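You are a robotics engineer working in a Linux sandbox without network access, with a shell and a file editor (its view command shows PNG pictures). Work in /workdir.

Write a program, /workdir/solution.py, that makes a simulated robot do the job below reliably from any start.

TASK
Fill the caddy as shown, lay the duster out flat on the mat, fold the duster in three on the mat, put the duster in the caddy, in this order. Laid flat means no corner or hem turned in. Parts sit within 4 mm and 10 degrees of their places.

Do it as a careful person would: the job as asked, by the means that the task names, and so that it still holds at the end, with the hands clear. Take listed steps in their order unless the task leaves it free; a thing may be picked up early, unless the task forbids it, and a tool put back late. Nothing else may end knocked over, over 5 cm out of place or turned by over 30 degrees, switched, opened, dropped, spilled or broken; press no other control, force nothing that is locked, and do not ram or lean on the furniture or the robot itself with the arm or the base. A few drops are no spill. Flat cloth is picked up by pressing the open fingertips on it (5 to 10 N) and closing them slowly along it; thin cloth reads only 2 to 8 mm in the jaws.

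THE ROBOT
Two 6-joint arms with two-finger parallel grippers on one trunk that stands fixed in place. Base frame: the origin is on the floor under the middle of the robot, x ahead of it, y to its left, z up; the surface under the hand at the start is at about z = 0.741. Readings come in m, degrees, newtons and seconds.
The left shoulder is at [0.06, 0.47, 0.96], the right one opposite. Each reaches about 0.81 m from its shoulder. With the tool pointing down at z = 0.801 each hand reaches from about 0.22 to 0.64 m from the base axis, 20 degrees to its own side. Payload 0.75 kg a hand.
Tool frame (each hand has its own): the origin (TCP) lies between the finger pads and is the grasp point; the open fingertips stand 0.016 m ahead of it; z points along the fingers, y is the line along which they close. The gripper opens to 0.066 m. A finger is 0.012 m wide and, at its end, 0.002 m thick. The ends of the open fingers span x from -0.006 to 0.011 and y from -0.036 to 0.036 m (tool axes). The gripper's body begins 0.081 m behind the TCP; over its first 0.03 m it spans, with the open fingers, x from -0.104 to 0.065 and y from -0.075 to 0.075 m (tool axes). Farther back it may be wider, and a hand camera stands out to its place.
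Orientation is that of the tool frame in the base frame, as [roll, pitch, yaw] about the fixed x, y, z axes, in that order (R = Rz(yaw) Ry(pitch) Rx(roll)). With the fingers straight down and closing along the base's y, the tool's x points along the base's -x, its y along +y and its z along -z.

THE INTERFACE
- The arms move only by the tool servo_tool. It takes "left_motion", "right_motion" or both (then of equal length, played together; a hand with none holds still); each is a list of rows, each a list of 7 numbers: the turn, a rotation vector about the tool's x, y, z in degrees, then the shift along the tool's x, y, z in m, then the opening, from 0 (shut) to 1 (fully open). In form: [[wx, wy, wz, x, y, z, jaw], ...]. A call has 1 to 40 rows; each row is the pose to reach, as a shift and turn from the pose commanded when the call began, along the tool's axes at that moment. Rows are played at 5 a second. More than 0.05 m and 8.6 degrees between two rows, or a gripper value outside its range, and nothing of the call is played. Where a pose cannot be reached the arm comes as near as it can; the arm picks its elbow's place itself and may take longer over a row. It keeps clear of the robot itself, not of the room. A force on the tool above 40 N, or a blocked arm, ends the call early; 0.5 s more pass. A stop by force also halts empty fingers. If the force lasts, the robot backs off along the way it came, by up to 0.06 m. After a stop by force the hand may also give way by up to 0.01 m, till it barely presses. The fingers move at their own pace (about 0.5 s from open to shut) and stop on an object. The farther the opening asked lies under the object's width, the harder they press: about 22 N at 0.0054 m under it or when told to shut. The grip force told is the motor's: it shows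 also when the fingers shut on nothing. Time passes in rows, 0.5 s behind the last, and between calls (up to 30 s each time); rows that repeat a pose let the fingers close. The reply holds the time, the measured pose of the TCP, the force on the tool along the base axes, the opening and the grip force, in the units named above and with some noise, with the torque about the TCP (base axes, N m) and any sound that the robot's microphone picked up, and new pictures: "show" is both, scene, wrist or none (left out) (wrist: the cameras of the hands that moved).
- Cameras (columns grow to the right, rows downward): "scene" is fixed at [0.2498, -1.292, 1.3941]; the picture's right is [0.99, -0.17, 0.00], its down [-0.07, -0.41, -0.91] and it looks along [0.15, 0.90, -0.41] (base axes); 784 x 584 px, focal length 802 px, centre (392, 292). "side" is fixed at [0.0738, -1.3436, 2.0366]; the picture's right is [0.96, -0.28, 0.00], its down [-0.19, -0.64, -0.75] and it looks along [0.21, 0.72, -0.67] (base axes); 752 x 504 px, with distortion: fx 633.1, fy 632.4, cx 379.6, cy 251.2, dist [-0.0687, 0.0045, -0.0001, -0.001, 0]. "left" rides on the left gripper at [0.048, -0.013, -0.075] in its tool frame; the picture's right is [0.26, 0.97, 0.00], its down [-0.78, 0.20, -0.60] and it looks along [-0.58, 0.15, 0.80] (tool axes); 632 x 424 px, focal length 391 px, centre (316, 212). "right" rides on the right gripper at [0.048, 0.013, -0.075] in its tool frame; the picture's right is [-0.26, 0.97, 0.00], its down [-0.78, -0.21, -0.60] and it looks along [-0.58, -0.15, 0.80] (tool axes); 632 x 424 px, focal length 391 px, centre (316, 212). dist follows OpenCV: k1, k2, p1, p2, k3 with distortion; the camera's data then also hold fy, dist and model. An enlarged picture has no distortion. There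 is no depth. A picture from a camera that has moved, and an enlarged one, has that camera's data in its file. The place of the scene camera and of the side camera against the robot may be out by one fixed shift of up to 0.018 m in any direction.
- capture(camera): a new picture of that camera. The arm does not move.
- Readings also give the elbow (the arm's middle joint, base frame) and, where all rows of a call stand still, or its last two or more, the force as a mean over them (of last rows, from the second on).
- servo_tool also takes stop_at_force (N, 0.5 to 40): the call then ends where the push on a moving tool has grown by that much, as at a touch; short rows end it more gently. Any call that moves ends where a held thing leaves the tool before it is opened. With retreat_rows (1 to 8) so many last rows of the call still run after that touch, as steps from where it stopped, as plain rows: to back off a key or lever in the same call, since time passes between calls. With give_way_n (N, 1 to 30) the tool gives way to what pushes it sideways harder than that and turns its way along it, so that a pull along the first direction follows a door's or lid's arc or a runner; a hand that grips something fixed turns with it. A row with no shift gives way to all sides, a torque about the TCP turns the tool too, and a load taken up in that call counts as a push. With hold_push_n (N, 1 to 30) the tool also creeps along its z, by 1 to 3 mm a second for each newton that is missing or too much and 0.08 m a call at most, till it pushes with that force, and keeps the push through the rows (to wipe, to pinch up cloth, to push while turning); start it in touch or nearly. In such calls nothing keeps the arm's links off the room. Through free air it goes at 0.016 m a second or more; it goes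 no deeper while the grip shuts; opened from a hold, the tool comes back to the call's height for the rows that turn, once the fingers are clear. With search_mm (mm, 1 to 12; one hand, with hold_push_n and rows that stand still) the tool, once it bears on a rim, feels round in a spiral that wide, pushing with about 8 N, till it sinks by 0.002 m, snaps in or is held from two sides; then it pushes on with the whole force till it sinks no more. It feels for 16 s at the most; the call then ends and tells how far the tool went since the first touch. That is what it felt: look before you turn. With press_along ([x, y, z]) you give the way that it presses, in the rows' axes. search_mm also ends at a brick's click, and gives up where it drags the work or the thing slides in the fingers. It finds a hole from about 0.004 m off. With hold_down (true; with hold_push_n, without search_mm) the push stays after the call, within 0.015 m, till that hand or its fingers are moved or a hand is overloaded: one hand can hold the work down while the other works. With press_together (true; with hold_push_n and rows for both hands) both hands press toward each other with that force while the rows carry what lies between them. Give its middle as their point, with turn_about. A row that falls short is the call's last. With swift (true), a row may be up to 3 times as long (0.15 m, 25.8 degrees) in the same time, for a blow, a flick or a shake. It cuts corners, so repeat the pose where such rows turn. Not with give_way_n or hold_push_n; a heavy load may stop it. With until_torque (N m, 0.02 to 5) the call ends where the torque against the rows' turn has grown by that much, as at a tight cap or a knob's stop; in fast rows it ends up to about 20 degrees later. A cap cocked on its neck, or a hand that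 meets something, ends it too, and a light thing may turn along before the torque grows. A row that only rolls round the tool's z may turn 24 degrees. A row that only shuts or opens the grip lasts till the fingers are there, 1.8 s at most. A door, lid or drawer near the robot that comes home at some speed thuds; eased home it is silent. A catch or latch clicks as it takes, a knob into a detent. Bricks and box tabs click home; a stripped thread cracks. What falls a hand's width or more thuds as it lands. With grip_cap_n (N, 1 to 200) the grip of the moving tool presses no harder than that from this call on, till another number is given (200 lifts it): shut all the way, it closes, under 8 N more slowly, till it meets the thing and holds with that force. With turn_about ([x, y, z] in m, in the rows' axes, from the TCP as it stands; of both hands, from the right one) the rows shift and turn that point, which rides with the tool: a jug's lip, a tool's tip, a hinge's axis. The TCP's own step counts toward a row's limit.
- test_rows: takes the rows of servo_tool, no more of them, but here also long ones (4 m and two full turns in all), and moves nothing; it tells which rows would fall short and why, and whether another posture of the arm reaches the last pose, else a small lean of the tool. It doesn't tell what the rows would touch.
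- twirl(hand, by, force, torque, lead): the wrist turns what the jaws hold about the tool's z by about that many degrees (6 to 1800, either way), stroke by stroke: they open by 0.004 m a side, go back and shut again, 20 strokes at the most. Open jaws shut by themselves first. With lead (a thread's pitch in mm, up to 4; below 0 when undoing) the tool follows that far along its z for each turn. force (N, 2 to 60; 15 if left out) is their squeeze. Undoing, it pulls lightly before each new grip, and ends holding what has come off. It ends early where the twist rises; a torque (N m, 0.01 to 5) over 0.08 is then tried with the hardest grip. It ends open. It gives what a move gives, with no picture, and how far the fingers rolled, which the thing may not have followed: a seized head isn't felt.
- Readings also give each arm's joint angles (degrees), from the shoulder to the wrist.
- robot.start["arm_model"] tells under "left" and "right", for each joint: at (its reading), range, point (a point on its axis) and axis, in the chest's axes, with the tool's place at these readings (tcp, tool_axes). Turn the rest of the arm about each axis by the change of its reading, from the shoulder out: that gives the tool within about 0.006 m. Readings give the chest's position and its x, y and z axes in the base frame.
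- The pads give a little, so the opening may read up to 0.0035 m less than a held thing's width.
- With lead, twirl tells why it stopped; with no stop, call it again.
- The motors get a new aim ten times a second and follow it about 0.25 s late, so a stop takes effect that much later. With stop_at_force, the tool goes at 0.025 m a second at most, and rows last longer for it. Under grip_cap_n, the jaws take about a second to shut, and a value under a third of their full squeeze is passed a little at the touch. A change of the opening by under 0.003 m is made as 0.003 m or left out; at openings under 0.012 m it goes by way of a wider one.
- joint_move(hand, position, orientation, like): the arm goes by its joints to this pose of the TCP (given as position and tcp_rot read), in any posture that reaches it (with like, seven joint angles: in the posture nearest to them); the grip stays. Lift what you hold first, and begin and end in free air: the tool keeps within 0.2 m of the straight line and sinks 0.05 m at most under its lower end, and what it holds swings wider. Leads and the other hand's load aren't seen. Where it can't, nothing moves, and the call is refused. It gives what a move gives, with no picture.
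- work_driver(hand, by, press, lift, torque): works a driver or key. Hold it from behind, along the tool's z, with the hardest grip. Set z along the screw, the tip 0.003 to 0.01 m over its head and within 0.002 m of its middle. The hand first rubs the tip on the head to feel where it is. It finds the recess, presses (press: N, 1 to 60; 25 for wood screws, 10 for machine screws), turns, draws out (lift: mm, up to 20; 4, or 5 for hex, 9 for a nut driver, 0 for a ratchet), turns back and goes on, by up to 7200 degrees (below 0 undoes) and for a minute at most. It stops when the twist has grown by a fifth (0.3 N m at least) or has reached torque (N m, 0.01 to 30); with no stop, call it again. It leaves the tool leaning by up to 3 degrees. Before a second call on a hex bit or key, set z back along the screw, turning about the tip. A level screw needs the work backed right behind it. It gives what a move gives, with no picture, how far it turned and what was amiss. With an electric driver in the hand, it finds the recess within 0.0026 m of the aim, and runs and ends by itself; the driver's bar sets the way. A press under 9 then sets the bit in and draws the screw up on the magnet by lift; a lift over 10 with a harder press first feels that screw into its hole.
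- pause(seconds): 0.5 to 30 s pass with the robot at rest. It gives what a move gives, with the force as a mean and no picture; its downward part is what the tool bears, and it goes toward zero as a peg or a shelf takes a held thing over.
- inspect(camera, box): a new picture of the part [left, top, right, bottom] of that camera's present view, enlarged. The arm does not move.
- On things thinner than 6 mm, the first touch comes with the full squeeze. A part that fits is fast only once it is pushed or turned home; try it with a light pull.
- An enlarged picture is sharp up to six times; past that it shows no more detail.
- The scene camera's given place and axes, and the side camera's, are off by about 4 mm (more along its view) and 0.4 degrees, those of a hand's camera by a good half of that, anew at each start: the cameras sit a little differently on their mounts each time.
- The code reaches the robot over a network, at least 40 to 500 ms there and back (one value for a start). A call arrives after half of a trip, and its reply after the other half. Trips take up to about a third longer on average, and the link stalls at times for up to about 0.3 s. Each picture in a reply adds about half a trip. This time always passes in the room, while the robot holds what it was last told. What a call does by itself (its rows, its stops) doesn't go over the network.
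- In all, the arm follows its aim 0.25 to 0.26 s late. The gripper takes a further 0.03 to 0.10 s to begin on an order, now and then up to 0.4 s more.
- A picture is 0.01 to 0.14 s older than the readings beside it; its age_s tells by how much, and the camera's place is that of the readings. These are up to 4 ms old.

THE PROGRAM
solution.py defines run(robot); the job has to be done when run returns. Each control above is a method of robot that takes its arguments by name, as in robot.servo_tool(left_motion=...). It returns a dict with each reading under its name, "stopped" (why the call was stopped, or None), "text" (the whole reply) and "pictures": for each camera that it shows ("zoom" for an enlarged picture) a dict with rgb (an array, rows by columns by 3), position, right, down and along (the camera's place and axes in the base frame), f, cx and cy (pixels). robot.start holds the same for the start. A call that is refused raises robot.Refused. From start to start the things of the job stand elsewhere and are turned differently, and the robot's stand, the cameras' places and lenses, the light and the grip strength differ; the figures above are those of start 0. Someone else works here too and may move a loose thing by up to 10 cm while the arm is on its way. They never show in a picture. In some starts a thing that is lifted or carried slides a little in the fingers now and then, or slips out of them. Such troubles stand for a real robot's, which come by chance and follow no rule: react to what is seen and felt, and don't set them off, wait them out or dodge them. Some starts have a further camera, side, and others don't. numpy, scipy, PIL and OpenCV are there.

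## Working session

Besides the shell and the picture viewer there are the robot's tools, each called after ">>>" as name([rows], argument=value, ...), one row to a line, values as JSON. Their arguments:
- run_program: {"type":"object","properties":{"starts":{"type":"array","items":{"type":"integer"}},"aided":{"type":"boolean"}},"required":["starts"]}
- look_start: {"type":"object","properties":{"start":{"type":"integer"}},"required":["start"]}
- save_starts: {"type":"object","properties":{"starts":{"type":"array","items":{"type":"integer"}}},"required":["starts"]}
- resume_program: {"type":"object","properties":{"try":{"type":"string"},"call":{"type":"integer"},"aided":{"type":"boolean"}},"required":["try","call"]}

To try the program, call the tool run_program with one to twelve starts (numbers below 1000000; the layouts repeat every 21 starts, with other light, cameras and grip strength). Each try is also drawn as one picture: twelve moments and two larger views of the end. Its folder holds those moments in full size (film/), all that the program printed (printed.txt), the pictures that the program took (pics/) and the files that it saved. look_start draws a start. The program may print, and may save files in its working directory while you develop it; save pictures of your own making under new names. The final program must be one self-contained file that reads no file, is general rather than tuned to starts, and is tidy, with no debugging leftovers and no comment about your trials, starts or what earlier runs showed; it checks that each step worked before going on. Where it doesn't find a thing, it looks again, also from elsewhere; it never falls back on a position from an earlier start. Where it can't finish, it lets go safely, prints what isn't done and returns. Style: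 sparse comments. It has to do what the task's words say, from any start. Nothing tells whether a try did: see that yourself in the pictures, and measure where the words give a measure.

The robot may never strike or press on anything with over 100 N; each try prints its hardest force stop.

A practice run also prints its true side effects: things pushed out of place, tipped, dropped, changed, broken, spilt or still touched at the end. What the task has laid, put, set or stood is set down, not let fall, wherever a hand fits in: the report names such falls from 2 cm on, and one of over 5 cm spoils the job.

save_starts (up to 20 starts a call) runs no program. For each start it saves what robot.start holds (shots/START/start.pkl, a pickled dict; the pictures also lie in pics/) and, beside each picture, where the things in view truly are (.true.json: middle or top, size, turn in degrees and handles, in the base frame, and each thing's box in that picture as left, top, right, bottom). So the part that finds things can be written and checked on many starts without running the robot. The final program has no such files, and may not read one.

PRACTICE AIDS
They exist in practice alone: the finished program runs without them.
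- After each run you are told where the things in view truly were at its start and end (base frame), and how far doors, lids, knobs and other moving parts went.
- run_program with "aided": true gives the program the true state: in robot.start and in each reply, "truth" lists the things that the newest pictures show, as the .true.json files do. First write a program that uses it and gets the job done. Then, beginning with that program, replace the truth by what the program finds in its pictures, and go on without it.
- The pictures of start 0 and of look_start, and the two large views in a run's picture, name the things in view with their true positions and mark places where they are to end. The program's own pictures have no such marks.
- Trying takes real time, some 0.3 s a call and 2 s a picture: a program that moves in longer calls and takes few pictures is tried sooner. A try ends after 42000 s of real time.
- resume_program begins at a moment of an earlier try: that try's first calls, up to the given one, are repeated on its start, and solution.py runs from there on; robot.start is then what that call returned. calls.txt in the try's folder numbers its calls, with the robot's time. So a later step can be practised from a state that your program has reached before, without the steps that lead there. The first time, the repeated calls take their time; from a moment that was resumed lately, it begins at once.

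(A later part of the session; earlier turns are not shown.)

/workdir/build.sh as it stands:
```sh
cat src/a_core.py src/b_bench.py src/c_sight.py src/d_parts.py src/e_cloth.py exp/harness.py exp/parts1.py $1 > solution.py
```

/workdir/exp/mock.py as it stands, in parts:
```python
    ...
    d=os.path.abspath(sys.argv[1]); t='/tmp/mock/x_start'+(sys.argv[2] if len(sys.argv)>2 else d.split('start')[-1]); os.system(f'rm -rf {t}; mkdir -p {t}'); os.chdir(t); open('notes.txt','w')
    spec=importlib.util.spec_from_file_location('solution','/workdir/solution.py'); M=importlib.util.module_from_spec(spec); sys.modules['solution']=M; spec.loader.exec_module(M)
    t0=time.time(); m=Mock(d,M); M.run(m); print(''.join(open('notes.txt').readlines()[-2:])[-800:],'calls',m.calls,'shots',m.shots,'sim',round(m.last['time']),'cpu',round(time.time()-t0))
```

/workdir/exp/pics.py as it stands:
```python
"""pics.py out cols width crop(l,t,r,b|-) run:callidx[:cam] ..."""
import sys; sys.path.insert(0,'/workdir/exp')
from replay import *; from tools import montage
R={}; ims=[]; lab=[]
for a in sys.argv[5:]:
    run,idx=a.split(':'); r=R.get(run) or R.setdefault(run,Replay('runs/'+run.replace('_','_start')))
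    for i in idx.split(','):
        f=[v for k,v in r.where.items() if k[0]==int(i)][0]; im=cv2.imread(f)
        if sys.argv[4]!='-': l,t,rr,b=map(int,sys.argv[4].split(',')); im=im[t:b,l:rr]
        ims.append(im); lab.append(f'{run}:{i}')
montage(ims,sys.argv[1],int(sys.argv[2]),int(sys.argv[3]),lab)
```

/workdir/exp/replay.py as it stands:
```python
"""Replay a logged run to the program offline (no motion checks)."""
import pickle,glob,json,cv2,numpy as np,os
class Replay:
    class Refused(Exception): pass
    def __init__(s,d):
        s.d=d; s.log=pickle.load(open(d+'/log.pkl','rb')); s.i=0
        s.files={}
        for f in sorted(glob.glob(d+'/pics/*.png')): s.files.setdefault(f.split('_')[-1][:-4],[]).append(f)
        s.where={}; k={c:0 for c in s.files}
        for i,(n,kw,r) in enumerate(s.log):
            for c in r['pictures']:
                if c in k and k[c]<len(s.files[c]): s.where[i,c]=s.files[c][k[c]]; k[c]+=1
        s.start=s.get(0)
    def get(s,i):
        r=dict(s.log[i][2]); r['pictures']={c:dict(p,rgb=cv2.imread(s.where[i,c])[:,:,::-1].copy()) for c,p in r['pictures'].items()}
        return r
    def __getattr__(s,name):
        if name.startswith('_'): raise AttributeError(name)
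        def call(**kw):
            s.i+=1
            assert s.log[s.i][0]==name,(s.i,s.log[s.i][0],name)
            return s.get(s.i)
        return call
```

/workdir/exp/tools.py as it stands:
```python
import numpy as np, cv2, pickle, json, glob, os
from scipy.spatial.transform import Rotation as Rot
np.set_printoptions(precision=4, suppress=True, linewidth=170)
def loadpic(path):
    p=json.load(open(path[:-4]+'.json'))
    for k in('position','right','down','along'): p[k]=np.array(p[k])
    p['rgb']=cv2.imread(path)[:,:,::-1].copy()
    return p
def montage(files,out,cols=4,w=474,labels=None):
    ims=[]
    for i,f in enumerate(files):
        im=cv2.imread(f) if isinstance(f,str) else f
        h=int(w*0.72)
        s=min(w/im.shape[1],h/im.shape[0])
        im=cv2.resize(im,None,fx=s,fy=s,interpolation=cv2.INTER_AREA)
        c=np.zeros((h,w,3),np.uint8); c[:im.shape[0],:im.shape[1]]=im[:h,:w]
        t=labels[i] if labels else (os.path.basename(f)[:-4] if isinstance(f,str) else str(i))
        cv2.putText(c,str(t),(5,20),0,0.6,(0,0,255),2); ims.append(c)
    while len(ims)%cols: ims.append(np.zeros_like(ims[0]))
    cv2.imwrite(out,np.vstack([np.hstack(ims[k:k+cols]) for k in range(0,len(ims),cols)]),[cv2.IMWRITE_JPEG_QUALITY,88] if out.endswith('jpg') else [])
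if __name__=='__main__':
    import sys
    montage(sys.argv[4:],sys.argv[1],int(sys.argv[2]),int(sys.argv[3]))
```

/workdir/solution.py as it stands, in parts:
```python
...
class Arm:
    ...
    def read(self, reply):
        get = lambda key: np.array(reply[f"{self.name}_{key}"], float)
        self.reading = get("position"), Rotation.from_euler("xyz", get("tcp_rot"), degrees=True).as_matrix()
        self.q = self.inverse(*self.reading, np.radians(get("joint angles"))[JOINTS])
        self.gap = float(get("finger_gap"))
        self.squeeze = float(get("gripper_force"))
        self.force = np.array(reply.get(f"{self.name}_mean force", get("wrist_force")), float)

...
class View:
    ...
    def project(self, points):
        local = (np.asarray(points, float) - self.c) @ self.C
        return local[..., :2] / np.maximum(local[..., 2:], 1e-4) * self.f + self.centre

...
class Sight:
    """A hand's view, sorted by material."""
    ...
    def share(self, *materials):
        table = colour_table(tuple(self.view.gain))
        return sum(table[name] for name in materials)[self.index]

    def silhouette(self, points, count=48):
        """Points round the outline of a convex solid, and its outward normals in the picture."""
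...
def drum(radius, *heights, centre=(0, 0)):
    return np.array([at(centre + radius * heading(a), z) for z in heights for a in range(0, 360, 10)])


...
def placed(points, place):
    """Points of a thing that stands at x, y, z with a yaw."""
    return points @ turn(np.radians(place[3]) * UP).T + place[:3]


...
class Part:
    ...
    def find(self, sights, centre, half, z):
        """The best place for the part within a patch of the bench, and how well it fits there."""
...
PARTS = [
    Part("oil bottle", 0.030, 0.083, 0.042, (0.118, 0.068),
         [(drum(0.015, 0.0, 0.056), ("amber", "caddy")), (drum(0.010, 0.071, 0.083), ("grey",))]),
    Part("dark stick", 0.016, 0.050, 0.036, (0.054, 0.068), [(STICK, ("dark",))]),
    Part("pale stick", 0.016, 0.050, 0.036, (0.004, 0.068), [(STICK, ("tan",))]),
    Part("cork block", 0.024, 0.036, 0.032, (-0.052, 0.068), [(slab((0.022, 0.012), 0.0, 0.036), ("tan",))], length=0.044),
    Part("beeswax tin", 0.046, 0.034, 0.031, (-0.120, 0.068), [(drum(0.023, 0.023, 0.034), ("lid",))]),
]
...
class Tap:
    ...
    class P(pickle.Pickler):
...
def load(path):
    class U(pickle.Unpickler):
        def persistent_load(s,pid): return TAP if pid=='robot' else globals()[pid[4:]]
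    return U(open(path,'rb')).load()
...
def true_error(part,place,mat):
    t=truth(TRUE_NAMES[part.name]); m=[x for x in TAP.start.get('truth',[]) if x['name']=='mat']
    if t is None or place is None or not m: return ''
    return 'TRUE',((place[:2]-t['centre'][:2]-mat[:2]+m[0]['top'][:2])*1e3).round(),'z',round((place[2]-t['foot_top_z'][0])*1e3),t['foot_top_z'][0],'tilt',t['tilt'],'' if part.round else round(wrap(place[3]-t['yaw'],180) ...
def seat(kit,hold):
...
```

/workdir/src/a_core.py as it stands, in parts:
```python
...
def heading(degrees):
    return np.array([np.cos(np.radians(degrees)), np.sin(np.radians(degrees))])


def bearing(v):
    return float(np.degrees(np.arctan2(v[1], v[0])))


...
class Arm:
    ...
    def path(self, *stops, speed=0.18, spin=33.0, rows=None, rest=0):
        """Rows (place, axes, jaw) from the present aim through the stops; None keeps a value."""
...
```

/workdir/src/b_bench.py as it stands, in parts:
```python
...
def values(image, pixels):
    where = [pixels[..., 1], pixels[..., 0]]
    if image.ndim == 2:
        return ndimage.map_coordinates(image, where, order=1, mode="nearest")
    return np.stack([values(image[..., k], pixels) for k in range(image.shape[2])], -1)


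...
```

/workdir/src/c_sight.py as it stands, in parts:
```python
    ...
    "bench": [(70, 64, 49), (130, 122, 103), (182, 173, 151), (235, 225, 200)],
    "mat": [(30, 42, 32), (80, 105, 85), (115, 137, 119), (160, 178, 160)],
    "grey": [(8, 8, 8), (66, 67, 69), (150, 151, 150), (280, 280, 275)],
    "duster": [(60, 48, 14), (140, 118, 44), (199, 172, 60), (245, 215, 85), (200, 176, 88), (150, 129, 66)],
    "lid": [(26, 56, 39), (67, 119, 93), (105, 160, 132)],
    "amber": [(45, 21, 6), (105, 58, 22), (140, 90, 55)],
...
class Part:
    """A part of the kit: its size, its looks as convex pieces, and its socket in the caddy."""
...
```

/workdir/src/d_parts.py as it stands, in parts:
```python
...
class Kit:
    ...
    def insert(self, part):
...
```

```bash
cd /workdir; python3 - <<'E'
import sys; sys.path.insert(0,'exp')
from replay import *
for d in ['015_start20','015_start3','015_start16']:
    r=Replay('runs/'+d); print(d,[(k[0],k[1][0]) for k in r.where if k[0]>18])
E
ls runs/015_start20/pics | wc -l; ls runs/015_start20/pics | tail -3; sed -n 55,100p runs/015_start20/notes.txt | cut -c1-210
```

```text
015_start20 [(20, 'l'), (23, 'l'), (37, 'r'), (40, 'r'), (46, 'r'), (49, 'r'), (53, 'r'), (60, 'r'), (64, 'r'), (66, 'l'), (68, 'l'), (80, 'r'), (83, 'r'), (89, 'r'), (92, 'r'), (96, 'r'), (103, 'r'), (107, 'r'), (109, 'l'), (111, 'l'), (122, 'r'), (125, 'r'), (130, 'r'), (133, 'r'), (137, 'r'), (145, 'r'), (149, 'r'), (151, 'l'), (153, 'l'), (165, 'r'), (168, 'r'), (174, 'r'), (177, 'r'), (181, 'r'), (189, 'r'), (193, 'r'), (195, 'l'), (198, 'l'), (212, 'r'), (215, 'r'), (219, 'l'), (221, 'l'), (223, 'r'), (226, 'r'), (230, 'l'), (232, 'l'), (234, 'r'), (236, 'r'), (240, 'l'), (242, 'l'), (244, 'r'), (247, 'r'), (251, 'l'), (253, 'l'), (255, 'r'), (258,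 'r')]
015_start3 [(20, 'l'), (22, 'l'), (36, 'r'), (38, 'r'), (41, 'r'), (44, 'r'), (48, 'r'), (56, 'r'), (60, 'r'), (62, 'l'), (65, 'l'), (79, 'r'), (82, 'r'), (88, 'r'), (91, 'r'), (95, 'r'), (103, 'r'), (107, 'r'), (109, 'l'), (111, 'l'), (122, 'r'), (125, 'r'), (131, 'r'), (134, 'r'), (137, 'r'), (145, 'r'), (149, 'r'), (151, 'l'), (154, 'l'), (166, 'r'), (168, 'r'), (172, 'r'), (175, 'r'), (179, 'r'), (186, 'r'), (190, 'r'), (192, 'l'), (195, 'l'), (199, 'l'), (201, 'l'), (203, 'l'), (207, 'l'), (209, 'l'), (211, 'l'), (215, 'l'), (217, 'l'), (219, 'l'), (223, 'l'), (225, 'l'), (228, 'l')]
015_start16 [(20, 'l'), (22, 'l'), (33, 'r'), (35, 'r'), (41, 'r'), (44, 'r'), (48, 'r'), (54, 'r'), (58, 'r'), (60, 'l'), (62, 'l'), (73, 'r'), (75, 'r'), (81, 'r'), (84, 'r'), (88, 'l'), (90, 'l'), (92, 'l'), (96, 'l'), (98, 'l'), (100, 'l'), (104, 'l'), (106, 'l'), (108, 'l'), (112, 'l'), (114, 'l'), (116, 'l')]
144
292_right.png
295_right.json
295_right.png
[102 t=131] home2 depth 14.4 off [0.3 0.4 -14.4 -0.1] F [-4. -1.6 18.1] 0.0147
[103 t=131] in? ('TRUE', ([2., 1.]), 'z', 2, 0.754, 'tilt', 1, '')
[107 t=135] after ('TRUE', ([2., -0.]), 'z', 16, 0.754, 'tilt', 0, '')
[109 t=137] note pale stick 0.52 [0.3554 0.3515 0.74 0. ] ('TRUE', ([-3., -1.]), 'z', 0, 0.74, 'tilt', 0, '')
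[111 t=139] note pale stick 0.48 [0.3547 0.352 0.74 0. ] ('TRUE', ([-3., -1.]), 'z', 0, 0.74, 'tilt', 0, '')
[112 t=140] grasp left p [0.358 0.351 0.782] err [0.2 0.2 -0.1] [-0.7 0. 0.1] F [3.2 -1.2 5.6] gap 0.0299 0.1
[113 t=142] shut left p [0.3569 0.3513 0.7798] err [-0.9 0.5 -2.2] [-0.4 0.2 0.2] F [-3.2 1.1 4.1] gap 0.0147 21.2
[113 t=142] offset 1.0 -22 [-2.3416 0. -39.8407]
[114 t=143] carried left p [0.3541 0.3521 0.8255] err [-2.7 1. -3.4] [-0.4 0.8 0.3] F [-0.8 0.9 -9.5] gap 0.0147 20.9
[115 t=147] carried left p [0.3496 -0.0021 0.7946] err [4.1 -0.1 3.8] [-0.1 -0.4 -0. ] F [2.5 -3.6 4.2] gap 0.0147 21.8
[116 t=148] down left p [0.3472 0.0002 0.7825] err [1.7 2.2 -0.4] [0.4 -0.1 -0.1] F [3.8 -5.3 9.8] gap 0.0147 21.0
[122 t=158] note pale stick 0.63 [0.346 0.0007 0.743 0. ] ('TRUE', ([0., -2.]), 'z', 0, 0.743, 'tilt', 0, '')
[125 t=160] note pale stick 0.55 [0.3455 0.0008 0.743 0. ] ('TRUE', ([-0., -2.]), 'z', 0, 0.743, 'tilt', 0, '')
[128 t=164] grasp right p [0.3463 0.0044 0.7851] err [-0.9 0.7 0.1] [0.1 0.1 0.3] F [9.5 16.9 -5.2] gap 0.0299 0.1
[129 t=165] shut right p [0.347 0.0051 0.7883] err [-0.2 1.4 3.3] [0.3 -0. 0.3] F [0.7 1.6 -2.2] gap 0.0147 21.5
[129 t=165] offset 1.0 59 [-4.7071 0. -45.3057]
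[131 t=167] carried right p [0.348 0.0064 0.8384] err [0.9 1. 1.1] [-0. -0.1 0. ] F [-0.1 0.9 -6.1] gap 0.0147 21.6
[132 t=170] carried right p [0.4971 -0.3113 0.8349] err [-2.9 0.3 -2.4] [0.2 0.3 0.2] F [15.4 7.1 -3.8] gap 0.0147 21.5
[133 t=170] local caddy 0.61 [-0.2 0. 0. -0.2] ('TRUE', ([-2., 2.]), 'z', 1, 0.789, 'tilt', 1, '')
[134 t=172] carried right p [0.5058 -0.3406 0.8245] err [-2.5 1.2 -0.8] [0.8 0.4 -0.1] F [0.7 0.1 4.9] gap 0.0147 21.1
[137 t=174] over [0.5035 -0.3417 0.77 ] -1.1000000000000003 [0.5037 -0.3432 0.7787 -1.1955] ('TRUE', ([-1., 1.]), 'z', 1, 0.778, 'tilt', 1, '')
[137 t=174] hover depth -8.7 off [0.2 -1.5 8.7 -0.1] F [2.8 0.7 -5.4] 0.0147
[140 t=177] near depth -2.0 off [0.9 -2.3 2. 0. ] F [4. 2.5 -4.5] 0.0147
[141 t=178] direct depth -0.3 off [2.8 -2.1 0.3 -0.1] F [2.1 -0.6 14.2] 0.0147
[142 t=195] time: 194.9 left_position: [0.271, 0.3544, 0.9607] left_tcp_rot: [-178.5, 0.5, 179.2] left_wrist_force: [2.6, -2.4, -1.3] left_mean force: [3.61, -2.21, -1.2] left_moment: [0.04, 0.03, 0.01] left_fi
[142 t=195] search depth 5.1 off [-0.4 -1.8 -5.1 0.2] F [-0.5 1. 12.3] 0.0147
[143 t=196] home depth 11.9 off [-2.9 0.6 -11.9 -0.1] F [-14.5 1.2 23.1] 0.0147
[144 t=197] home2 depth 14.8 off [-3.2 0.7 -14.8 -0. ] F [-12. 2.4 22. ] 0.0147
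[145 t=197] in? ('TRUE', ([-0., 0.]), 'z', -11, 0.766, 'tilt', 26, '')
[149 t=201] after ('TRUE', ([20., 9.]), 'z', 3, 0.767, 'tilt', 90, '')
[151 t=203] note cork block 0.52 [0.4357 0.3642 0.74 -8. ] ('TRUE', ([-2., -1.]), 'z', 0, 0.74, 'tilt', 2, (0.0))
[153 t=205] note cork block 0.47 [0.4347 0.3641 0.74 -7.5 ] ('TRUE', ([-3., -1.]), 'z', 0, 0.74, 'tilt', 2, (0.5))
[155 t=208] grasp left p [0.4385 0.3636 0.777 ] err [0.4 -0.1 -1. ] [0. -0.1 0.2] F [-10.5 3.7 2.3] gap 0.0375 0.1
[156 t=209] shut left p [0.4399 0.3625 0.7775] err [1.8 -1.2 -0.5] [-0.2 -0.1 0.2] F [-8.9 2.3 2.5] gap 0.023 24.1
[156 t=209] offset 0.0 -8 [-5.501 0. -37.4537]
[157 t=210] carried left p [0.4387 0.3611 0.8036] err [-1.3 -1.2 -0.9] [0.1 0.5 0.2] F [-2.2 1.2 -7.8] gap 0.023 23.6
[158 t=214] carried left p [0.3509 0.0009 0.7861] err [1.9 3.8 -2.4] [1.1 -0.1 0. ] F [-10.1 16.9 2.5] gap 0.023 24.5
[159 t=215] down left p [0.3526 -0.0016 0.7797] err [3.6 1.3 -0.7] [0.4 -0.5 0. ] F [4.3 -6.9 8.9] gap 0.023 23.8
[165 t=224] note cork block 0.48 [0.3485 0.0002 0.743 -30.5 ] ('TRUE', ([-0., -1.]), 'z', 0, 0.743, 'tilt', 0, (1.5))
[168 t=227] note cork block 0.28 [0.3473 0.0001 0.743 -31. ] ('TRUE', ([-2., -1.]), 'z', 0, 0.743, 'tilt', 0, (1.0))
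[172 t=232] grasp right p [0.3477 0.0043 0.7824] err [-1.3 1.3 1.3] [0.3 0.2 0.2] F [11.3 20.3 -5.4] gap 0.0577 0.0
[173 t=234] shut right p [0.3481 0.0037 0.7822] err [-0.9 0.7 1.2] [0.4 -0.1 0.2] F [9.3 16. -0.5] gap 0.043 23.7
[173 t=234] offset 1.0 -301 [-3.8166 0. -39.2003]
[175 t=235] carried right p [0.348 0.0039 0.8306] err [-0.2 -0.1 -0.6] [0.1 -0.1 0. ] F [-0.6 -0.6 -7.9] gap 0.043 23.9
[176 t=238] carried right p [0.4472 -0.2972 0.8326] err [3.7 -0.6 1.4] [-0.7 -0.2 0. ] F [12.7 6.3 -5.1] gap 0.043 23.8
[177 t=238] local caddy 0.54 [0.6 -1.4 0. 0.3] ('TRUE', ([-0., 1.]), 'z', 2, 0.791, 'tilt', 1, (-0.1))
```

```bash
cd /workdir; python3 exp/pics.py /tmp/a.png 4 440 - 015_20:130,133,137,145,149 015_3:137,145 015_16:44,48,54 015_3:203 015_20:215
```

```text
(no output)
```

View /tmp/a.png

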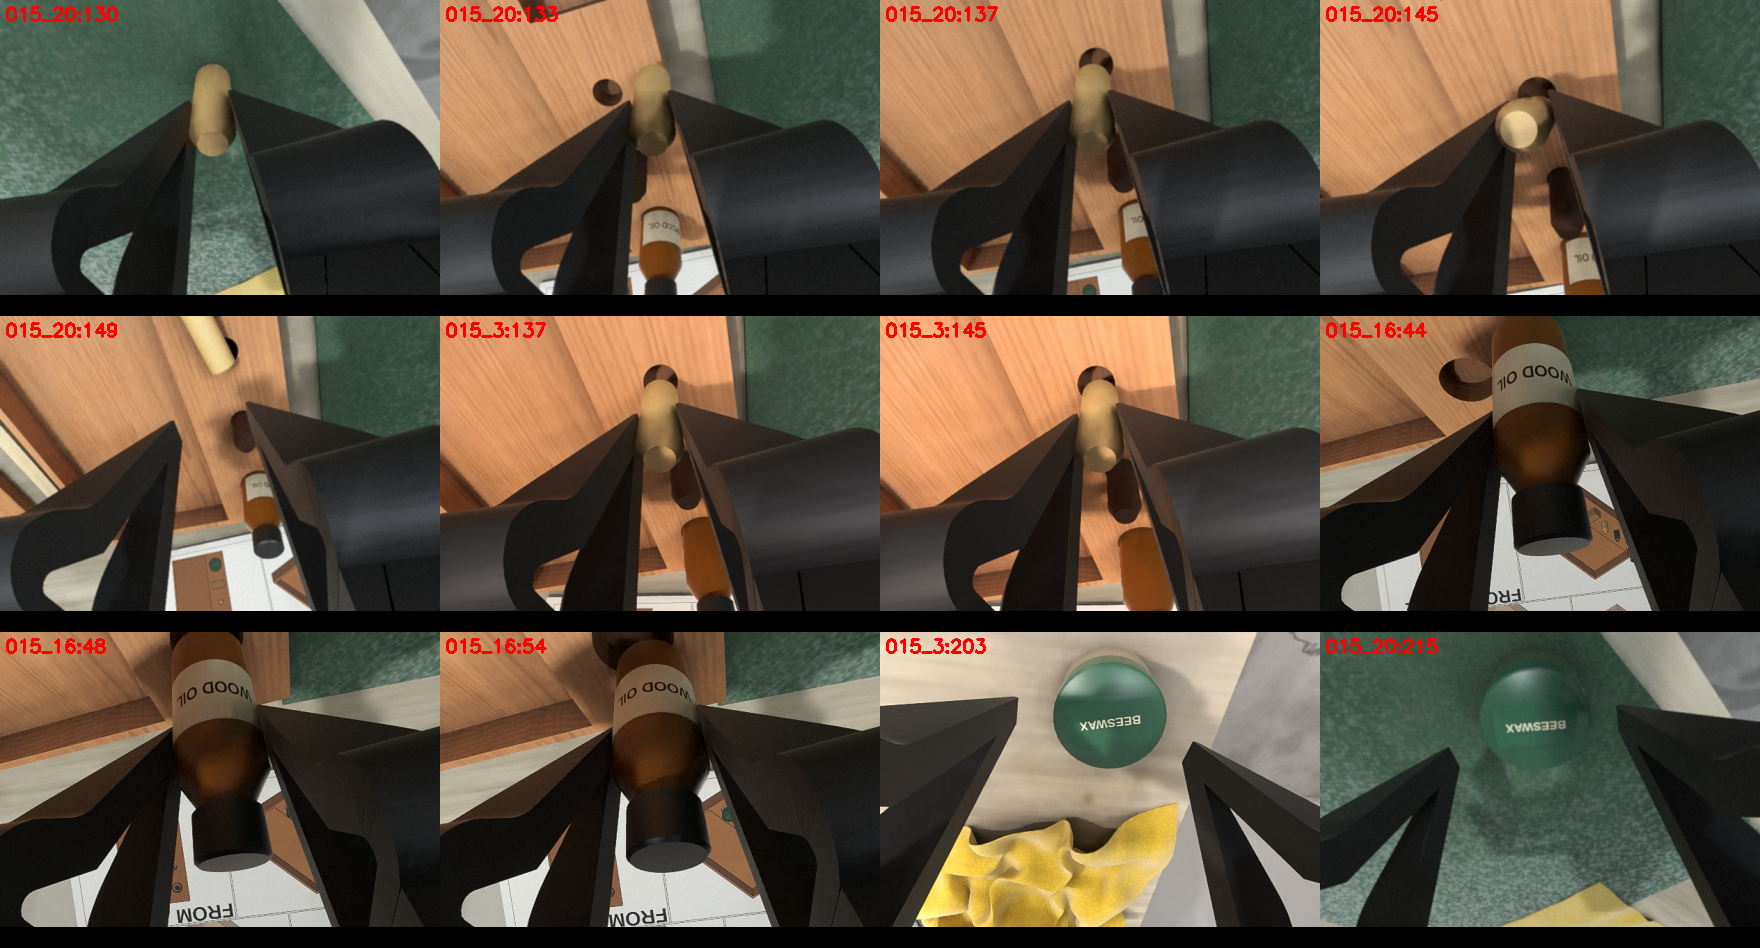

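```bash
cd /workdir; python3 - <<'E'
import re,glob
for s in [3,13,17,4,16,20]:
    part='';out=[]
    for l in open(f'runs/015_start{s}/notes.txt'):
        m=re.search(r'note (\w+ \w+)',l)
        if m: part=m.group(1)
        m=re.search(r'offset ([\d.]+) ',l)
        if m: lean=m.group(1)
        m=re.search(r'\] (near|direct|spiral|search|home2) depth \S+ off \[([^\]]*)\] F \[([^\]]*)\]',l)
        if m:
            v=m.group(2).split(); out.append(f"{m.group(1)[0]}({v[0]},{v[1]},{v[2]}|{float(m.group(3).split()[2]):.0f})")
        m=re.search(r"after .*'z', \S+ ([\d.]+), 'tilt', (\d+)",l)
        if m: print(s,part[:10],lean,' '.join(out),m.group(1),m.group(2)); out=[]
E
python3 -c "import mujoco" 2>&1 | tail -1; cat exp/stiff.py | head -30
```

```text
3 oil bottle 0.0 n(-0.7,-0.4,1.2|-6) d(1.1,0.3,-3.|7) s(0.1,0.2,-7.|1) h(-0.1,0.4,-17.|16) 0.754 0
3 dark stick 0.0 n(-1.3,-2.,1.3|-6) d(1.7,-0.8,-2.9|8) s(1.4,-0.,-4.9|1) h(-0.,-0.3,-17.5|16) 0.754 0
3 pale stick 0.0 n(-0.3,-2.,2.|-7) d(2.2,0.3,-0.9|16) s(2.8,0.6,-0.9|10) s(3.4,0.3,-0.8|10) s(3.8,0.8,-0.8|11) 0.769 90
3 cork block 0.0 n(-1.2,-2.,1.6|-5) d(0.5,-0.2,-4.1|5) h(-0.1,-0.6,-17.1|19) 0.754 0
13 oil bottle 11.0 n(-1.3,1.2,0.|-3) d(1.1,1.7,0.3|8) s(1.5,1.5,0.|4) s(3.1,-0.4,0.1|5) s(1.7,-0.6,-5.5|1) h(1.1,0.7,-15.5|18) 0.754 0
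13 dark stick 2.0 n(-2.1,0.7,0.3|-4) d(3.,1.1,0.3|8) s(3.6,1.9,0.2|8) s(4.6,0.3,0.4|7) s(4.4,-1.1,-0.4|8) 0.754 0
13 pale stick 2.0 n(-1.9,0.8,2.1|0) d(1.2,2.,-0.2|15) s(1.1,1.9,-0.2|8) s(2.8,-0.4,-0.6|8) s(3.3,0.6,-0.8|8) 0.754 0
13 cork block 1.0 n(-3.4,1.6,1.3|1) d(0.1,0.5,-5.1|4) h(-0.4,-0.,-15.7|18) 0.754 0
13 beeswax ti 2.0 n(-2.8,-0.3,0.7|-6) d(-0.1,0.5,-4.1|5) h(0.3,-0.1,-15.9|18) 0.754 0
17 oil bottle 10.0 n(-0.4,0.6,-0.1|-7) d(0.8,0.5,-2.5|7) s(0.9,-0.3,-2.8|5) s(0.9,-1.2,-3.|5) s(1.5,-0.3,-2.6|6) 0.756 10
17 dark stick 3.0 n(-1.8,-0.3,0.1|-4) d(0.5,-2.1,-2.3|8) s(-0.1,-0.8,-3.8|4) h(-1.1,0.3,-18.3|14) 0.754 0
17 pale stick 6.0 n(-0.9,-0.7,4.|-8) d(1.2,1.5,-2.1|7) s(0.6,0.3,-6.6|2) h(0.2,0.2,-17.1|16) 0.754 0
17 cork block 3.0 n(-2.,0.5,0.8|-4) d(-0.3,0.3,0.1|13) s(1.4,0.1,-1.|8) s(1.7,0.,-1.4|8) s(4.1,0.4,-2.7|4) 0.76 16
17 beeswax ti 2.0 n(-1.,-0.9,1.6|-6) d(0.4,-0.,-4.5|6) h(-0.4,-1.2,-15.2|30) 0.754 0
4 oil bottle 24.0 n(0.7,0.7,2.2|-4) d(0.8,0.6,-0.|3) s(0.6,-1.3,-17.2|10) h(-0.2,0.2,-17.1|10) 0.754 0
4 dark stick 9.0 n(2.6,0.9,6.1|-4) d(0.4,0.7,-2.5|4) s(3.1,1.2,-17.|11) h(0.,0.2,-17.2|21) 0.754 0
4 pale stick 1.0 n(-1.7,-1.8,-1.8|-7) d(1.7,0.,-2.5|6) s(1.,-0.5,-17.2|10) h(-0.2,0.1,-17.2|10) 0.754 0
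4 cork block 1.0 n(0.5,-0.3,2.9|4) d(-0.7,-0.6,-3.4|8) h(0.,-0.2,-17.2|19) 0.754 0
4 beeswax ti 1.0 n(0.4,-0.4,2.2|2) d(-0.,0.,-3.7|4) h(-0.1,-0.2,-16.8|17) 0.754 0
16 oil bottle 24.0 n(-1.8,0.3,0.1|-7) d(3.6,1.8,1.6|8) s(8.9,3.5,0.6|11) 0.767 90
20 oil bottle 8.0 n(-2.3,0.2,-1.5|3) d(0.2,0.,-5.2|4) h(0.5,-0.1,-12.7|18) 0.754 0
20 dark stick 2.0 n(-1.1,0.1,1.2|2) d(0.3,0.7,-4.5|4) h(0.3,0.4,-14.4|18) 0.754 0
20 pale stick 1.0 n(0.9,-2.3,2.|-4) d(2.8,-2.1,0.3|14) s(-0.4,-1.8,-5.1|12) h(-3.2,0.7,-14.8|22) 0.767 90
20 cork block 1.0 n(-0.9,-0.5,0.7|-7) d(0.4,-0.2,0.7|20) s(-0.9,1.3,-13.1|12) h(0.3,-0.4,-14.|25) 0.754 0
import sys; sys.path.insert(0,'exp')
from tools import *; from kin import *
from scipy.optimize import least_squares
for run in sys.argv[1:]:
  st=int(run.split('start')[1])
  S=pickle.load(open(f'shots/{st}/start.pkl','rb')); log=pickle.load(open(run+'/log.pkl','rb'))
  for h in('left','right'):
    K=Kin(S['arm_model'][h]); D=[]
    p0=np.array(S[h+'_position']); R0=Rot.from_euler('xyz',S[h+'_tcp_rot'],degrees=True).as_matrix()
    for i,e in enumerate(log):
        if h not in e['pictures']: continue
        q=np.radians(np.array(e[h+'_joint angles'])[J])
        q=K.ik(np.array(e[h+'_position']),Rot.from_euler('xyz',e[h+'_tcp_rot'],degrees=True).as_matrix(),q)
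        qp=np.radians(np.array(log[i-1][h+'_joint angles'])[J])
        p,R,A,P=K.fk(q)
        F=np.array(e.get(h+'_mean force',e[h+'_wrist_force']))
        D.append((q,e['cmd'][h],np.r_[(np.cross(A,P[4]-P)@F)[:3],(A@np.array(e[h+'_moment']))[3:]],np.degrees(q-qp)))
    def res(x,pr=False):
        E=rodr(x[:3]); o=[]
        for q,(p,R),tau,dq in D:
            qc=K.ik(p0+x[3:6]+E@(p-p0),E@R,q); o.append(np.degrees(q-qc)-tau*x[6:12])
            if pr: print(dq.round(0),np.degrees(q-qc).round(2),tau.round(2))
        return np.ravel(o)
    o=least_squares(res,np.zeros(12)); x=o.x
    print(run,h,'E',np.degrees(x[:3]).round(2),'start rot err',Rot.from_matrix(np.diag([-1,1,-1])@R0.T).as_rotvec(degrees=True).round(2),'dp',(x[3:6]*1e3).round(1),'deg/Nm',x[6:].round(2),'res',o.fun.reshape(-1,6).std(0).round(2))
    if run==sys.argv[1]: res(x,True)
```

```bash
cd /workdir; cat > exp/rv.py <<'E'
"""Recorded views with the run's calibration."""
import sys,glob,pickle,importlib.util,numpy as np,cv2,os
sys.path.insert(0,'/workdir/exp'); from replay import Replay; from tools import montage
spec=importlib.util.spec_from_file_location('solution','/workdir/solution.py'); M=importlib.util.module_from_spec(spec); sys.modules['solution']=M; spec.loader.exec_module(M)
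M.say=lambda *a:None
class T: start={}; truth=[]
M.TAP=T
class RV:
    def __init__(s,run):
        s.d='/workdir/runs/'+run.replace('_','_start'); s.R=Replay(s.d); o=M.load(glob.glob(s.d+'/ck_survey*')[0]); s.rig,s.kit=o[:2]
        s.gauge=np.r_[s.kit.mat[:2]-[t for l in s.R.log[:19] for t in l[2].get('truth',[]) if t['name']=='mat' and 'top' in t][0]['top'][:2],0] if 'truth' in s.R.log[0][2] else np.zeros(3)
    def shots(s,cam=None): return [k[0] for k in s.R.where if k[0]>18 and (cam is None or k[1]==cam)]
    def view(s,i):
        j=i
        while 'left_position' not in s.R.log[j][2]: j-=1
        for a in s.rig.arms: a.read(s.R.log[j][2])
        (c,p),=s.R.get(i)['pictures'].items()
        return s.rig.view(s.R.log[i][1]['camera'],p)
    def sight(s,i): return M.Sight(s.view(i))
    def truth(s,i,name,key=None):
        for j in range(i,-1,-1):
            for t in s.R.log[j][2].get('truth',[]):
                if t['name']==name and (key is None or key in t): return t
def bgr(v): return np.ascontiguousarray(np.clip(v.rgb,0,255).astype(np.uint8)[:,:,::-1])
def dots(im,v,P,c=(0,0,255),r=1):
    for u in v.project(P): cv2.circle(im,tuple(np.clip(u*8,-1e5,1e5).round().astype(int)),r*8,c,-1,cv2.LINE_AA,3)
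E
python3 - <<'E'
import sys; sys.path.insert(0,'/workdir/exp')
from rv import *
ims=[]
for run,i in [('015_3',203),('015_20',215),('015_20',212),('015_3',201)]:
    r=RV(run); s=r.sight(i); t=r.truth(i,'beeswax tin'); P=M.PARTS[4]; z=t['foot_top_z'][0]
    f,p=P.find([s],np.array(t['centre'][:2])+r.gauge[:2],(0.03,0.03),z); print(run,i,f,p,t['centre'],t['foot_top_z'],r.gauge)
    im=bgr(s.view)
    if p is not None: dots(im,s.view,s.silhouette(M.placed(P.solid,p))[0]); dots(im,s.view,M.placed(M.drum(0.023,0.034),p),(255,0,0))
    ims+=[im[:300,150:500],cv2.cvtColor(np.uint8(255*s.share('lid')),cv2.COLOR_GRAY2BGR)[:300,150:500]]
montage(ims,'/tmp/a.png',4,420)
E
```

```text
015_3 203 0.17472225427627563 [0.3472 0.4246 0.74   0.    ] [0.346, 0.426, 0.757] [0.74, 0.774] [-0.001  -0.0018  0.    ]
015_20 215 0.1799466758966446 [0.344  0.0012 0.743  0.    ] [0.346, -0.001, 0.76] [0.743, 0.777] [-0.001   0.0038  0.    ]
015_20 212 0.41541236639022827 [0.345  0.0008 0.743  0.    ] [0.346, -0.001, 0.76] [0.743, 0.777] [-0.001   0.0038  0.    ]
015_3 201 0.3775632977485657 [0.3468 0.4246 0.74   0.    ] [0.346, 0.426, 0.757] [0.74, 0.774] [-0.001  -0.0018  0.    ]
```

View /tmp/a.png

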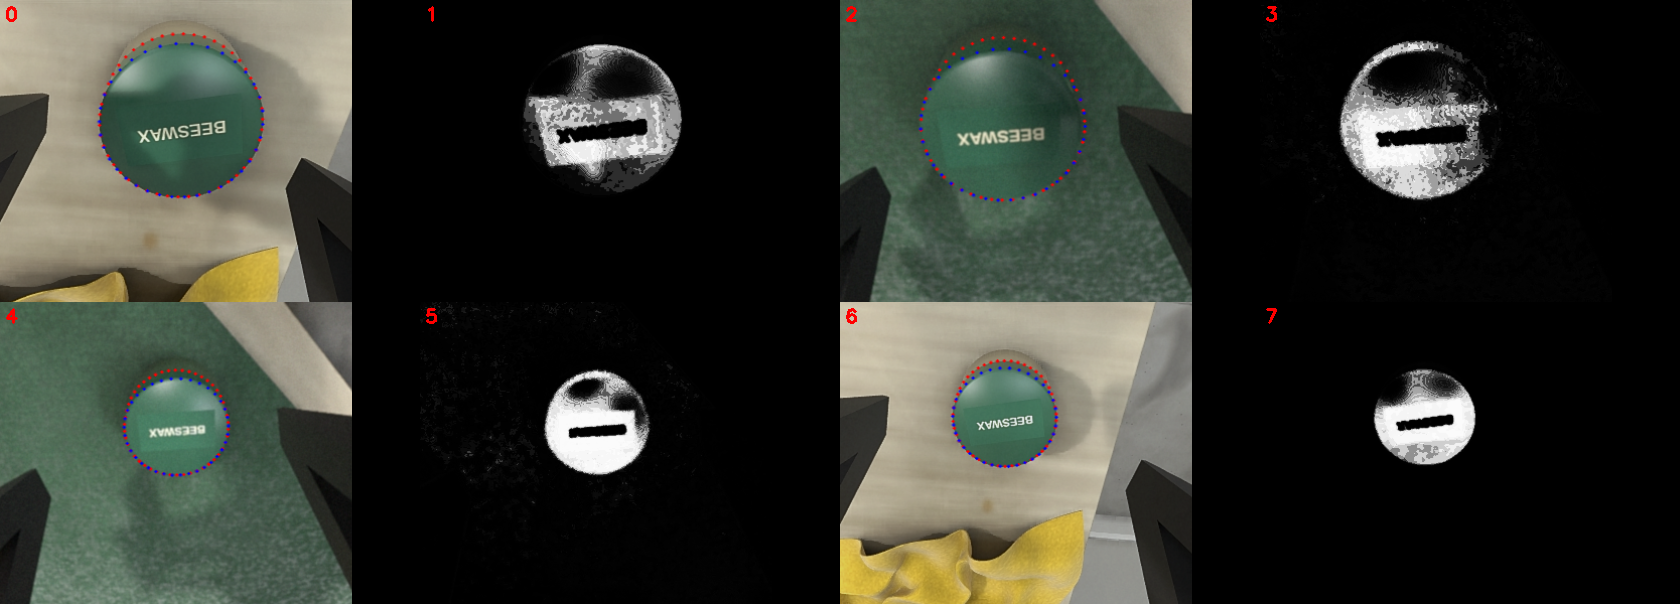

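```bash
cd /workdir; cat > exp/t_tin.py <<'E'
import sys,re; sys.path.insert(0,'/workdir/exp')
from rv import *
C=[]
for run in ['015_3','015_20','015_4','015_13','015_17']:
    r=RV(run)
    idx=[int(l[1:].split()[0]) for l in open(r.d+'/notes.txt') if 'note beeswax' in l][1:6]
    for i in idx:
        t=r.truth(i,'beeswax tin'); C.append((run,i,r.sight(i),np.array(t['centre'][:2])+r.gauge[:2],t['foot_top_z'][0]))
P=M.PARTS[4]
if 'col' in sys.argv:
  for run,i,s,c,z in C:
    o=[]
    for a in (0,90,180):
        o.append(np.median(M.values(s.image,s.view.project(M.drum(0.002,z+0.034,centre=c+0.017*M.heading(a+M.bearing(c-s.view.c[:2]))))),0).round().astype(int))
    print(run,i,s.view.arm[0],*o,'out',np.median(M.values(s.image,s.view.project(M.drum(0.034,z+0.02,centre=c))),0).round())
for rad,lo,hi in [(0.023,0.023,0.034),(0.023,0.031,0.034),(0.023,0.0339,0.034),(0.0225,0.0339,0.034),(0.0235,0.0339,0.034),(0.023,0.032,0.0321)]:
    Q=M.Part('t',0.046,0.034,0.03,(0,0),[(M.drum(rad,lo,hi),('lid',))])
    F=[Q.find([s],c,(0.03,0.03),z) for run,i,s,c,z in C]
    print(rad,lo,hi,np.array([f[0] for f in F]).round(2),np.mean([(f[1][:2]-x[3])*1e3 for f,x in zip(F,C) if f[1] is not None],0).round(1))
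E
python3 exp/t_tin.py col
```

```text
015_3 192 l [ 65 106  82] [ 68 117  92] [100 139 122] out [170. 162. 142.]
015_3 195 l [53 84 68] [56 88 73] [58 82 72] out [77. 86. 70.]
015_3 199 l [60 99 78] [ 65 109  87] [100 136 120] out [165. 159. 141.]
015_3 201 l [59 96 76] [ 68 118  93] [ 95 133 116] out [166. 159. 138.]
015_3 203 l [50 78 63] [53 88 71] [ 86 123 106] out [165. 159. 139.]
015_20 195 l [59 97 75] [55 93 72] [ 67 113  89] out [157. 149. 129.]
015_20 198 l [57 91 72] [45 78 61] [44 78 61] out [157. 148. 129.]
015_20 212 r [ 68 115  91] [ 77 119  97] [100 139 119] out [65. 85. 70.]
015_20 215 r [57 96 76] [47 68 58] [70 97 83] out [57. 76. 62.]
015_20 219 l [29 29 30] [40 37 30] [23 23 22] out [32. 33. 31.]
015_4 191 l [ 61 109  84] [ 73 118  95] [105 144 125] out [162. 153. 136.]
015_4 193 l [38 66 50] [ 61 103  81] [ 96 134 116] out [141. 134. 125.]
015_4 207 r [ 62 104  81] [ 73 107  91] [ 86 115  98] out [60. 81. 66.]
015_4 209 r [56 91 71] [45 75 60] [40 68 53] out [57. 79. 64.]
015_13 196 l [ 64 104  80] [ 62 105  82] [ 74 126  99] out [172. 164. 142.]
015_13 198 l [48 77 61] [46 79 62] [47 82 65] out [152. 144. 121.]
015_13 210 r [ 62 107  83] [ 74 123  99] [ 96 134 114] out [65. 87. 71.]
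015_13 213 r [ 61 102  80] [51 82 66] [ 98 130 112] out [65. 87. 68.]
015_17 184 l [61 98 76] [ 60 100  78] [ 92 130 111] out [173. 164. 142.]
015_17 186 l [55 84 66] [49 81 64] [ 76 101  89] out [170. 162. 141.]
015_17 199 r [ 67 116  90] [ 76 109  95] [ 99 135 115] out [60. 81. 65.]
015_17 202 r [ 65 114  90] [47 69 58] [ 70 115  91] out [65. 83. 69.]
0.023 0.023 0.034 [0.39 0.11 0.38 0.38 0.17 0.33 0.25 0.42 0.18 0.   0.35 0.23 0.39 0.26 0.41 0.31 0.47 0.3  0.36 0.23 0.42 0.31] [-0.3 -0.4]
0.023 0.031 0.034 [0.4  0.1  0.4  0.39 0.24 0.33 0.27 0.39 0.22 0.   0.37 0.26 0.34 0.22 0.44 0.3  0.36 0.23 0.36 0.24 0.31 0.2 ] [-0.3 -0.5]
0.023 0.0339 0.034 [0.47 0.13 0.42 0.44 0.27 0.38 0.27 0.33 0.19 0.   0.43 0.3  0.31 0.2  0.51 0.33 0.34 0.21 0.43 0.27 0.27 0.18] [-0.4 -0.6]
0.0225 0.0339 0.034 [0.46 0.13 0.45 0.44 0.23 0.41 0.35 0.26 0.14 0.   0.43 0.26 0.21 0.17 0.46 0.27 0.24 0.18 0.47 0.36 0.2  0.16] [-0.  -0.4]
0.0235 0.0339 0.034 [0.31 0.09 0.38 0.29 0.19 0.26 0.19 0.36 0.19 0.   0.28 0.2  0.34 0.22 0.33 0.2  0.34 0.25 0.29 0.21 0.3  0.2 ] [-0.8 -0.6]
0.023 0.032 0.0321 [0.47 0.13 0.42 0.46 0.24 0.42 0.37 0.29 0.15 0.   0.46 0.27 0.25 0.17 0.49 0.29 0.29 0.18 0.47 0.36 0.23 0.16] [ 0.5 -0.3]
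```

```bash
cd /workdir; python3 - <<'E'
import re
p='src/c_sight.py'; s=open(p).read()
s=s.replace('"lid": [(26, 56, 39), (67, 119, 93), (105, 160, 132)],','"lid": [(26, 50, 37), (50, 84, 66), (67, 119, 93), (105, 160, 132), (94, 132, 114), (42, 68, 56)],')
s=s.replace('"mat": [(30, 42, 32), (80, 105, 85),','"mat": [(30, 42, 32), (60, 80, 65), (80, 105, 85),')
open(p,'w').write(s)
E
sh build.sh exp/e11.py; python3 exp/t_tin.py
```

```text
0.023 0.023 0.034 [0.47 0.23 0.5  0.48 0.36 0.48 0.47 0.45 0.36 0.   0.49 0.35 0.47 0.33 0.48 0.55 0.43 0.4  0.44 0.37 0.43 0.36] [ 0.1 -0.1]
0.023 0.031 0.034 [0.56 0.3  0.59 0.57 0.43 0.55 0.48 0.31 0.3  0.   0.58 0.41 0.33 0.2  0.59 0.59 0.27 0.27 0.51 0.39 0.29 0.2 ] [ 0.1 -0.3]
0.023 0.0339 0.034 [0.6  0.43 0.61 0.61 0.53 0.63 0.61 0.3  0.23 0.   0.61 0.47 0.3  0.17 0.62 0.67 0.23 0.29 0.59 0.51 0.23 0.16] [-0.2 -0.5]
0.0225 0.0339 0.034 [0.55 0.4  0.61 0.56 0.44 0.59 0.56 0.19 0.21 0.   0.56 0.39 0.17 0.18 0.54 0.48 0.17 0.1  0.58 0.61 0.19 0.15] [-0.5 -0.8]
0.0235 0.0339 0.034 [0.45 0.3  0.56 0.47 0.31 0.4  0.31 0.32 0.27 0.   0.48 0.31 0.4  0.29 0.51 0.32 0.31 0.26 0.39 0.29 0.35 0.31] [-0.3 -0.5]
0.023 0.032 0.0321 [0.59 0.42 0.61 0.59 0.47 0.62 0.59 0.23 0.23 0.   0.6  0.42 0.18 0.17 0.58 0.5  0.18 0.12 0.6  0.63 0.2  0.15] [ 0.4 -0.4]
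```

```bash
cd /workdir; python3 - <<'E'
import sys; sys.path.insert(0,'/workdir/exp')
from rv import *
ims=[];lab=[]
for run in ['015_1','015_2','015_6','015_21','015_19','015_40']:
    r=RV(run); sh=r.shots(); print(run,sh)
    for i in (sh[0],sh[2]):
        v=r.view(i); im=bgr(v); t=r.truth(i,'duster')
        dots(im,v,np.array(t['own_corners'])+r.gauge,r=5); ims.append(im); lab.append(f'{run}:{i}')
montage(ims,'/tmp/a.png',4,440,lab)
E
cut -c1-250 runs/015_start40/notes.txt | sed -n 8,30p
```

```text
015_1 [20, 22, 34]
015_2 [20, 22, 34]
015_6 [20, 22, 34]
015_21 [20, 22, 32, 34, 35]
015_19 [20, 22, 33]
015_40 [20, 22, 33, 35, 36, 48, 50]
[18 t=20] gauge [0.0019 0.0022]
[19 t=28] gaze -13.0 [0.265 0.3462 1.1222]
[20 t=28] see 0.998 0.9 [0.3338 0.2839] [([0.432, 0.179]), ([0.707, 0.174]), ([0.71 , 0.447]), ([0.437, 0.453]), ([0.388, 0.323])]
[20 t=28]  duster [[0.44, 0.455, 0.74], [0.43, 0.176, 0.744], [0.713, 0.167, 0.741], [0.718, 0.447, 0.741]] 1.0 0.746
[22 t=32] corner [0.4322 0.1791] 43 [(([0. , -0.002]), 45)]
[27 t=40] pinch [(0.0014, 32.1)]
[28 t=42] carried [(0.0014, ([-11., 19., 4.]))]
[32 t=50] gaze -28.8 [0.3181 -0.1795 1.1216]
[33 t=50] see 0.961 0.91 [0.2869 0.283 ] [([0.412, -0.102]), ([0.668, -0.007]), ([0.559, 0.245])]
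[33 t=50]  duster [[0.302, 0.14, 0.747], [0.408, -0.106, 0.754], [0.669, -0.011, 0.744], [0.561, 0.248, 0.741]] 1.0 0.754
[35 t=53] corner [0.5586 0.2448] -106 [(([0.001, 0.003]), -106)]
[36 t=53] corner [0.4121 -0.1016] 65 [(([-0.001, -0.004]), 67)]
[41 t=66] pinch [(0.0014, 33.3), (0.0016, 29.2)]
[42 t=70] carried [(0.0014, ([-20., 11., -5.])), (0.0016, ([-21., -10., -5.]))]
[43 t=74] carried [(0.0014, ([8., -9., -7.])), (0.0014, ([10., 10., -7.]))]
[47 t=82] gaze -15.1 [0.2676 -0.239 1.1216]
[48 t=82] see 0.418 1.0 [0.2984 0.2079] [([0.331, -0.115]), ([0.348, -0.142]), ([0.539, 0.01 ]), ([0.356, 0.154]), ([0.33 , 0.128])]
[48 t=82]  duster [[0.425, 0.012, 0.744], [0.336, -0.136, 0.766], [0.54, 0.009, 0.744], [0.327, 0.123, 0.754]] 0.43 0.771
[50 t=86] corner [0.3558 0.1538] -84 []
[50 t=86] CRASH Traceback (most recent call last): File "solution.py", line 1441, in run try: main(TAP) ~~~~^^^^^ File "solution.py", line 1493, in main D.spread(o); o=D.see(R,D.middle,(0.155,0.155)) ~~~~~~~~^^^ File "solution.py", line 1348, in spre
[50 t=86] end
```

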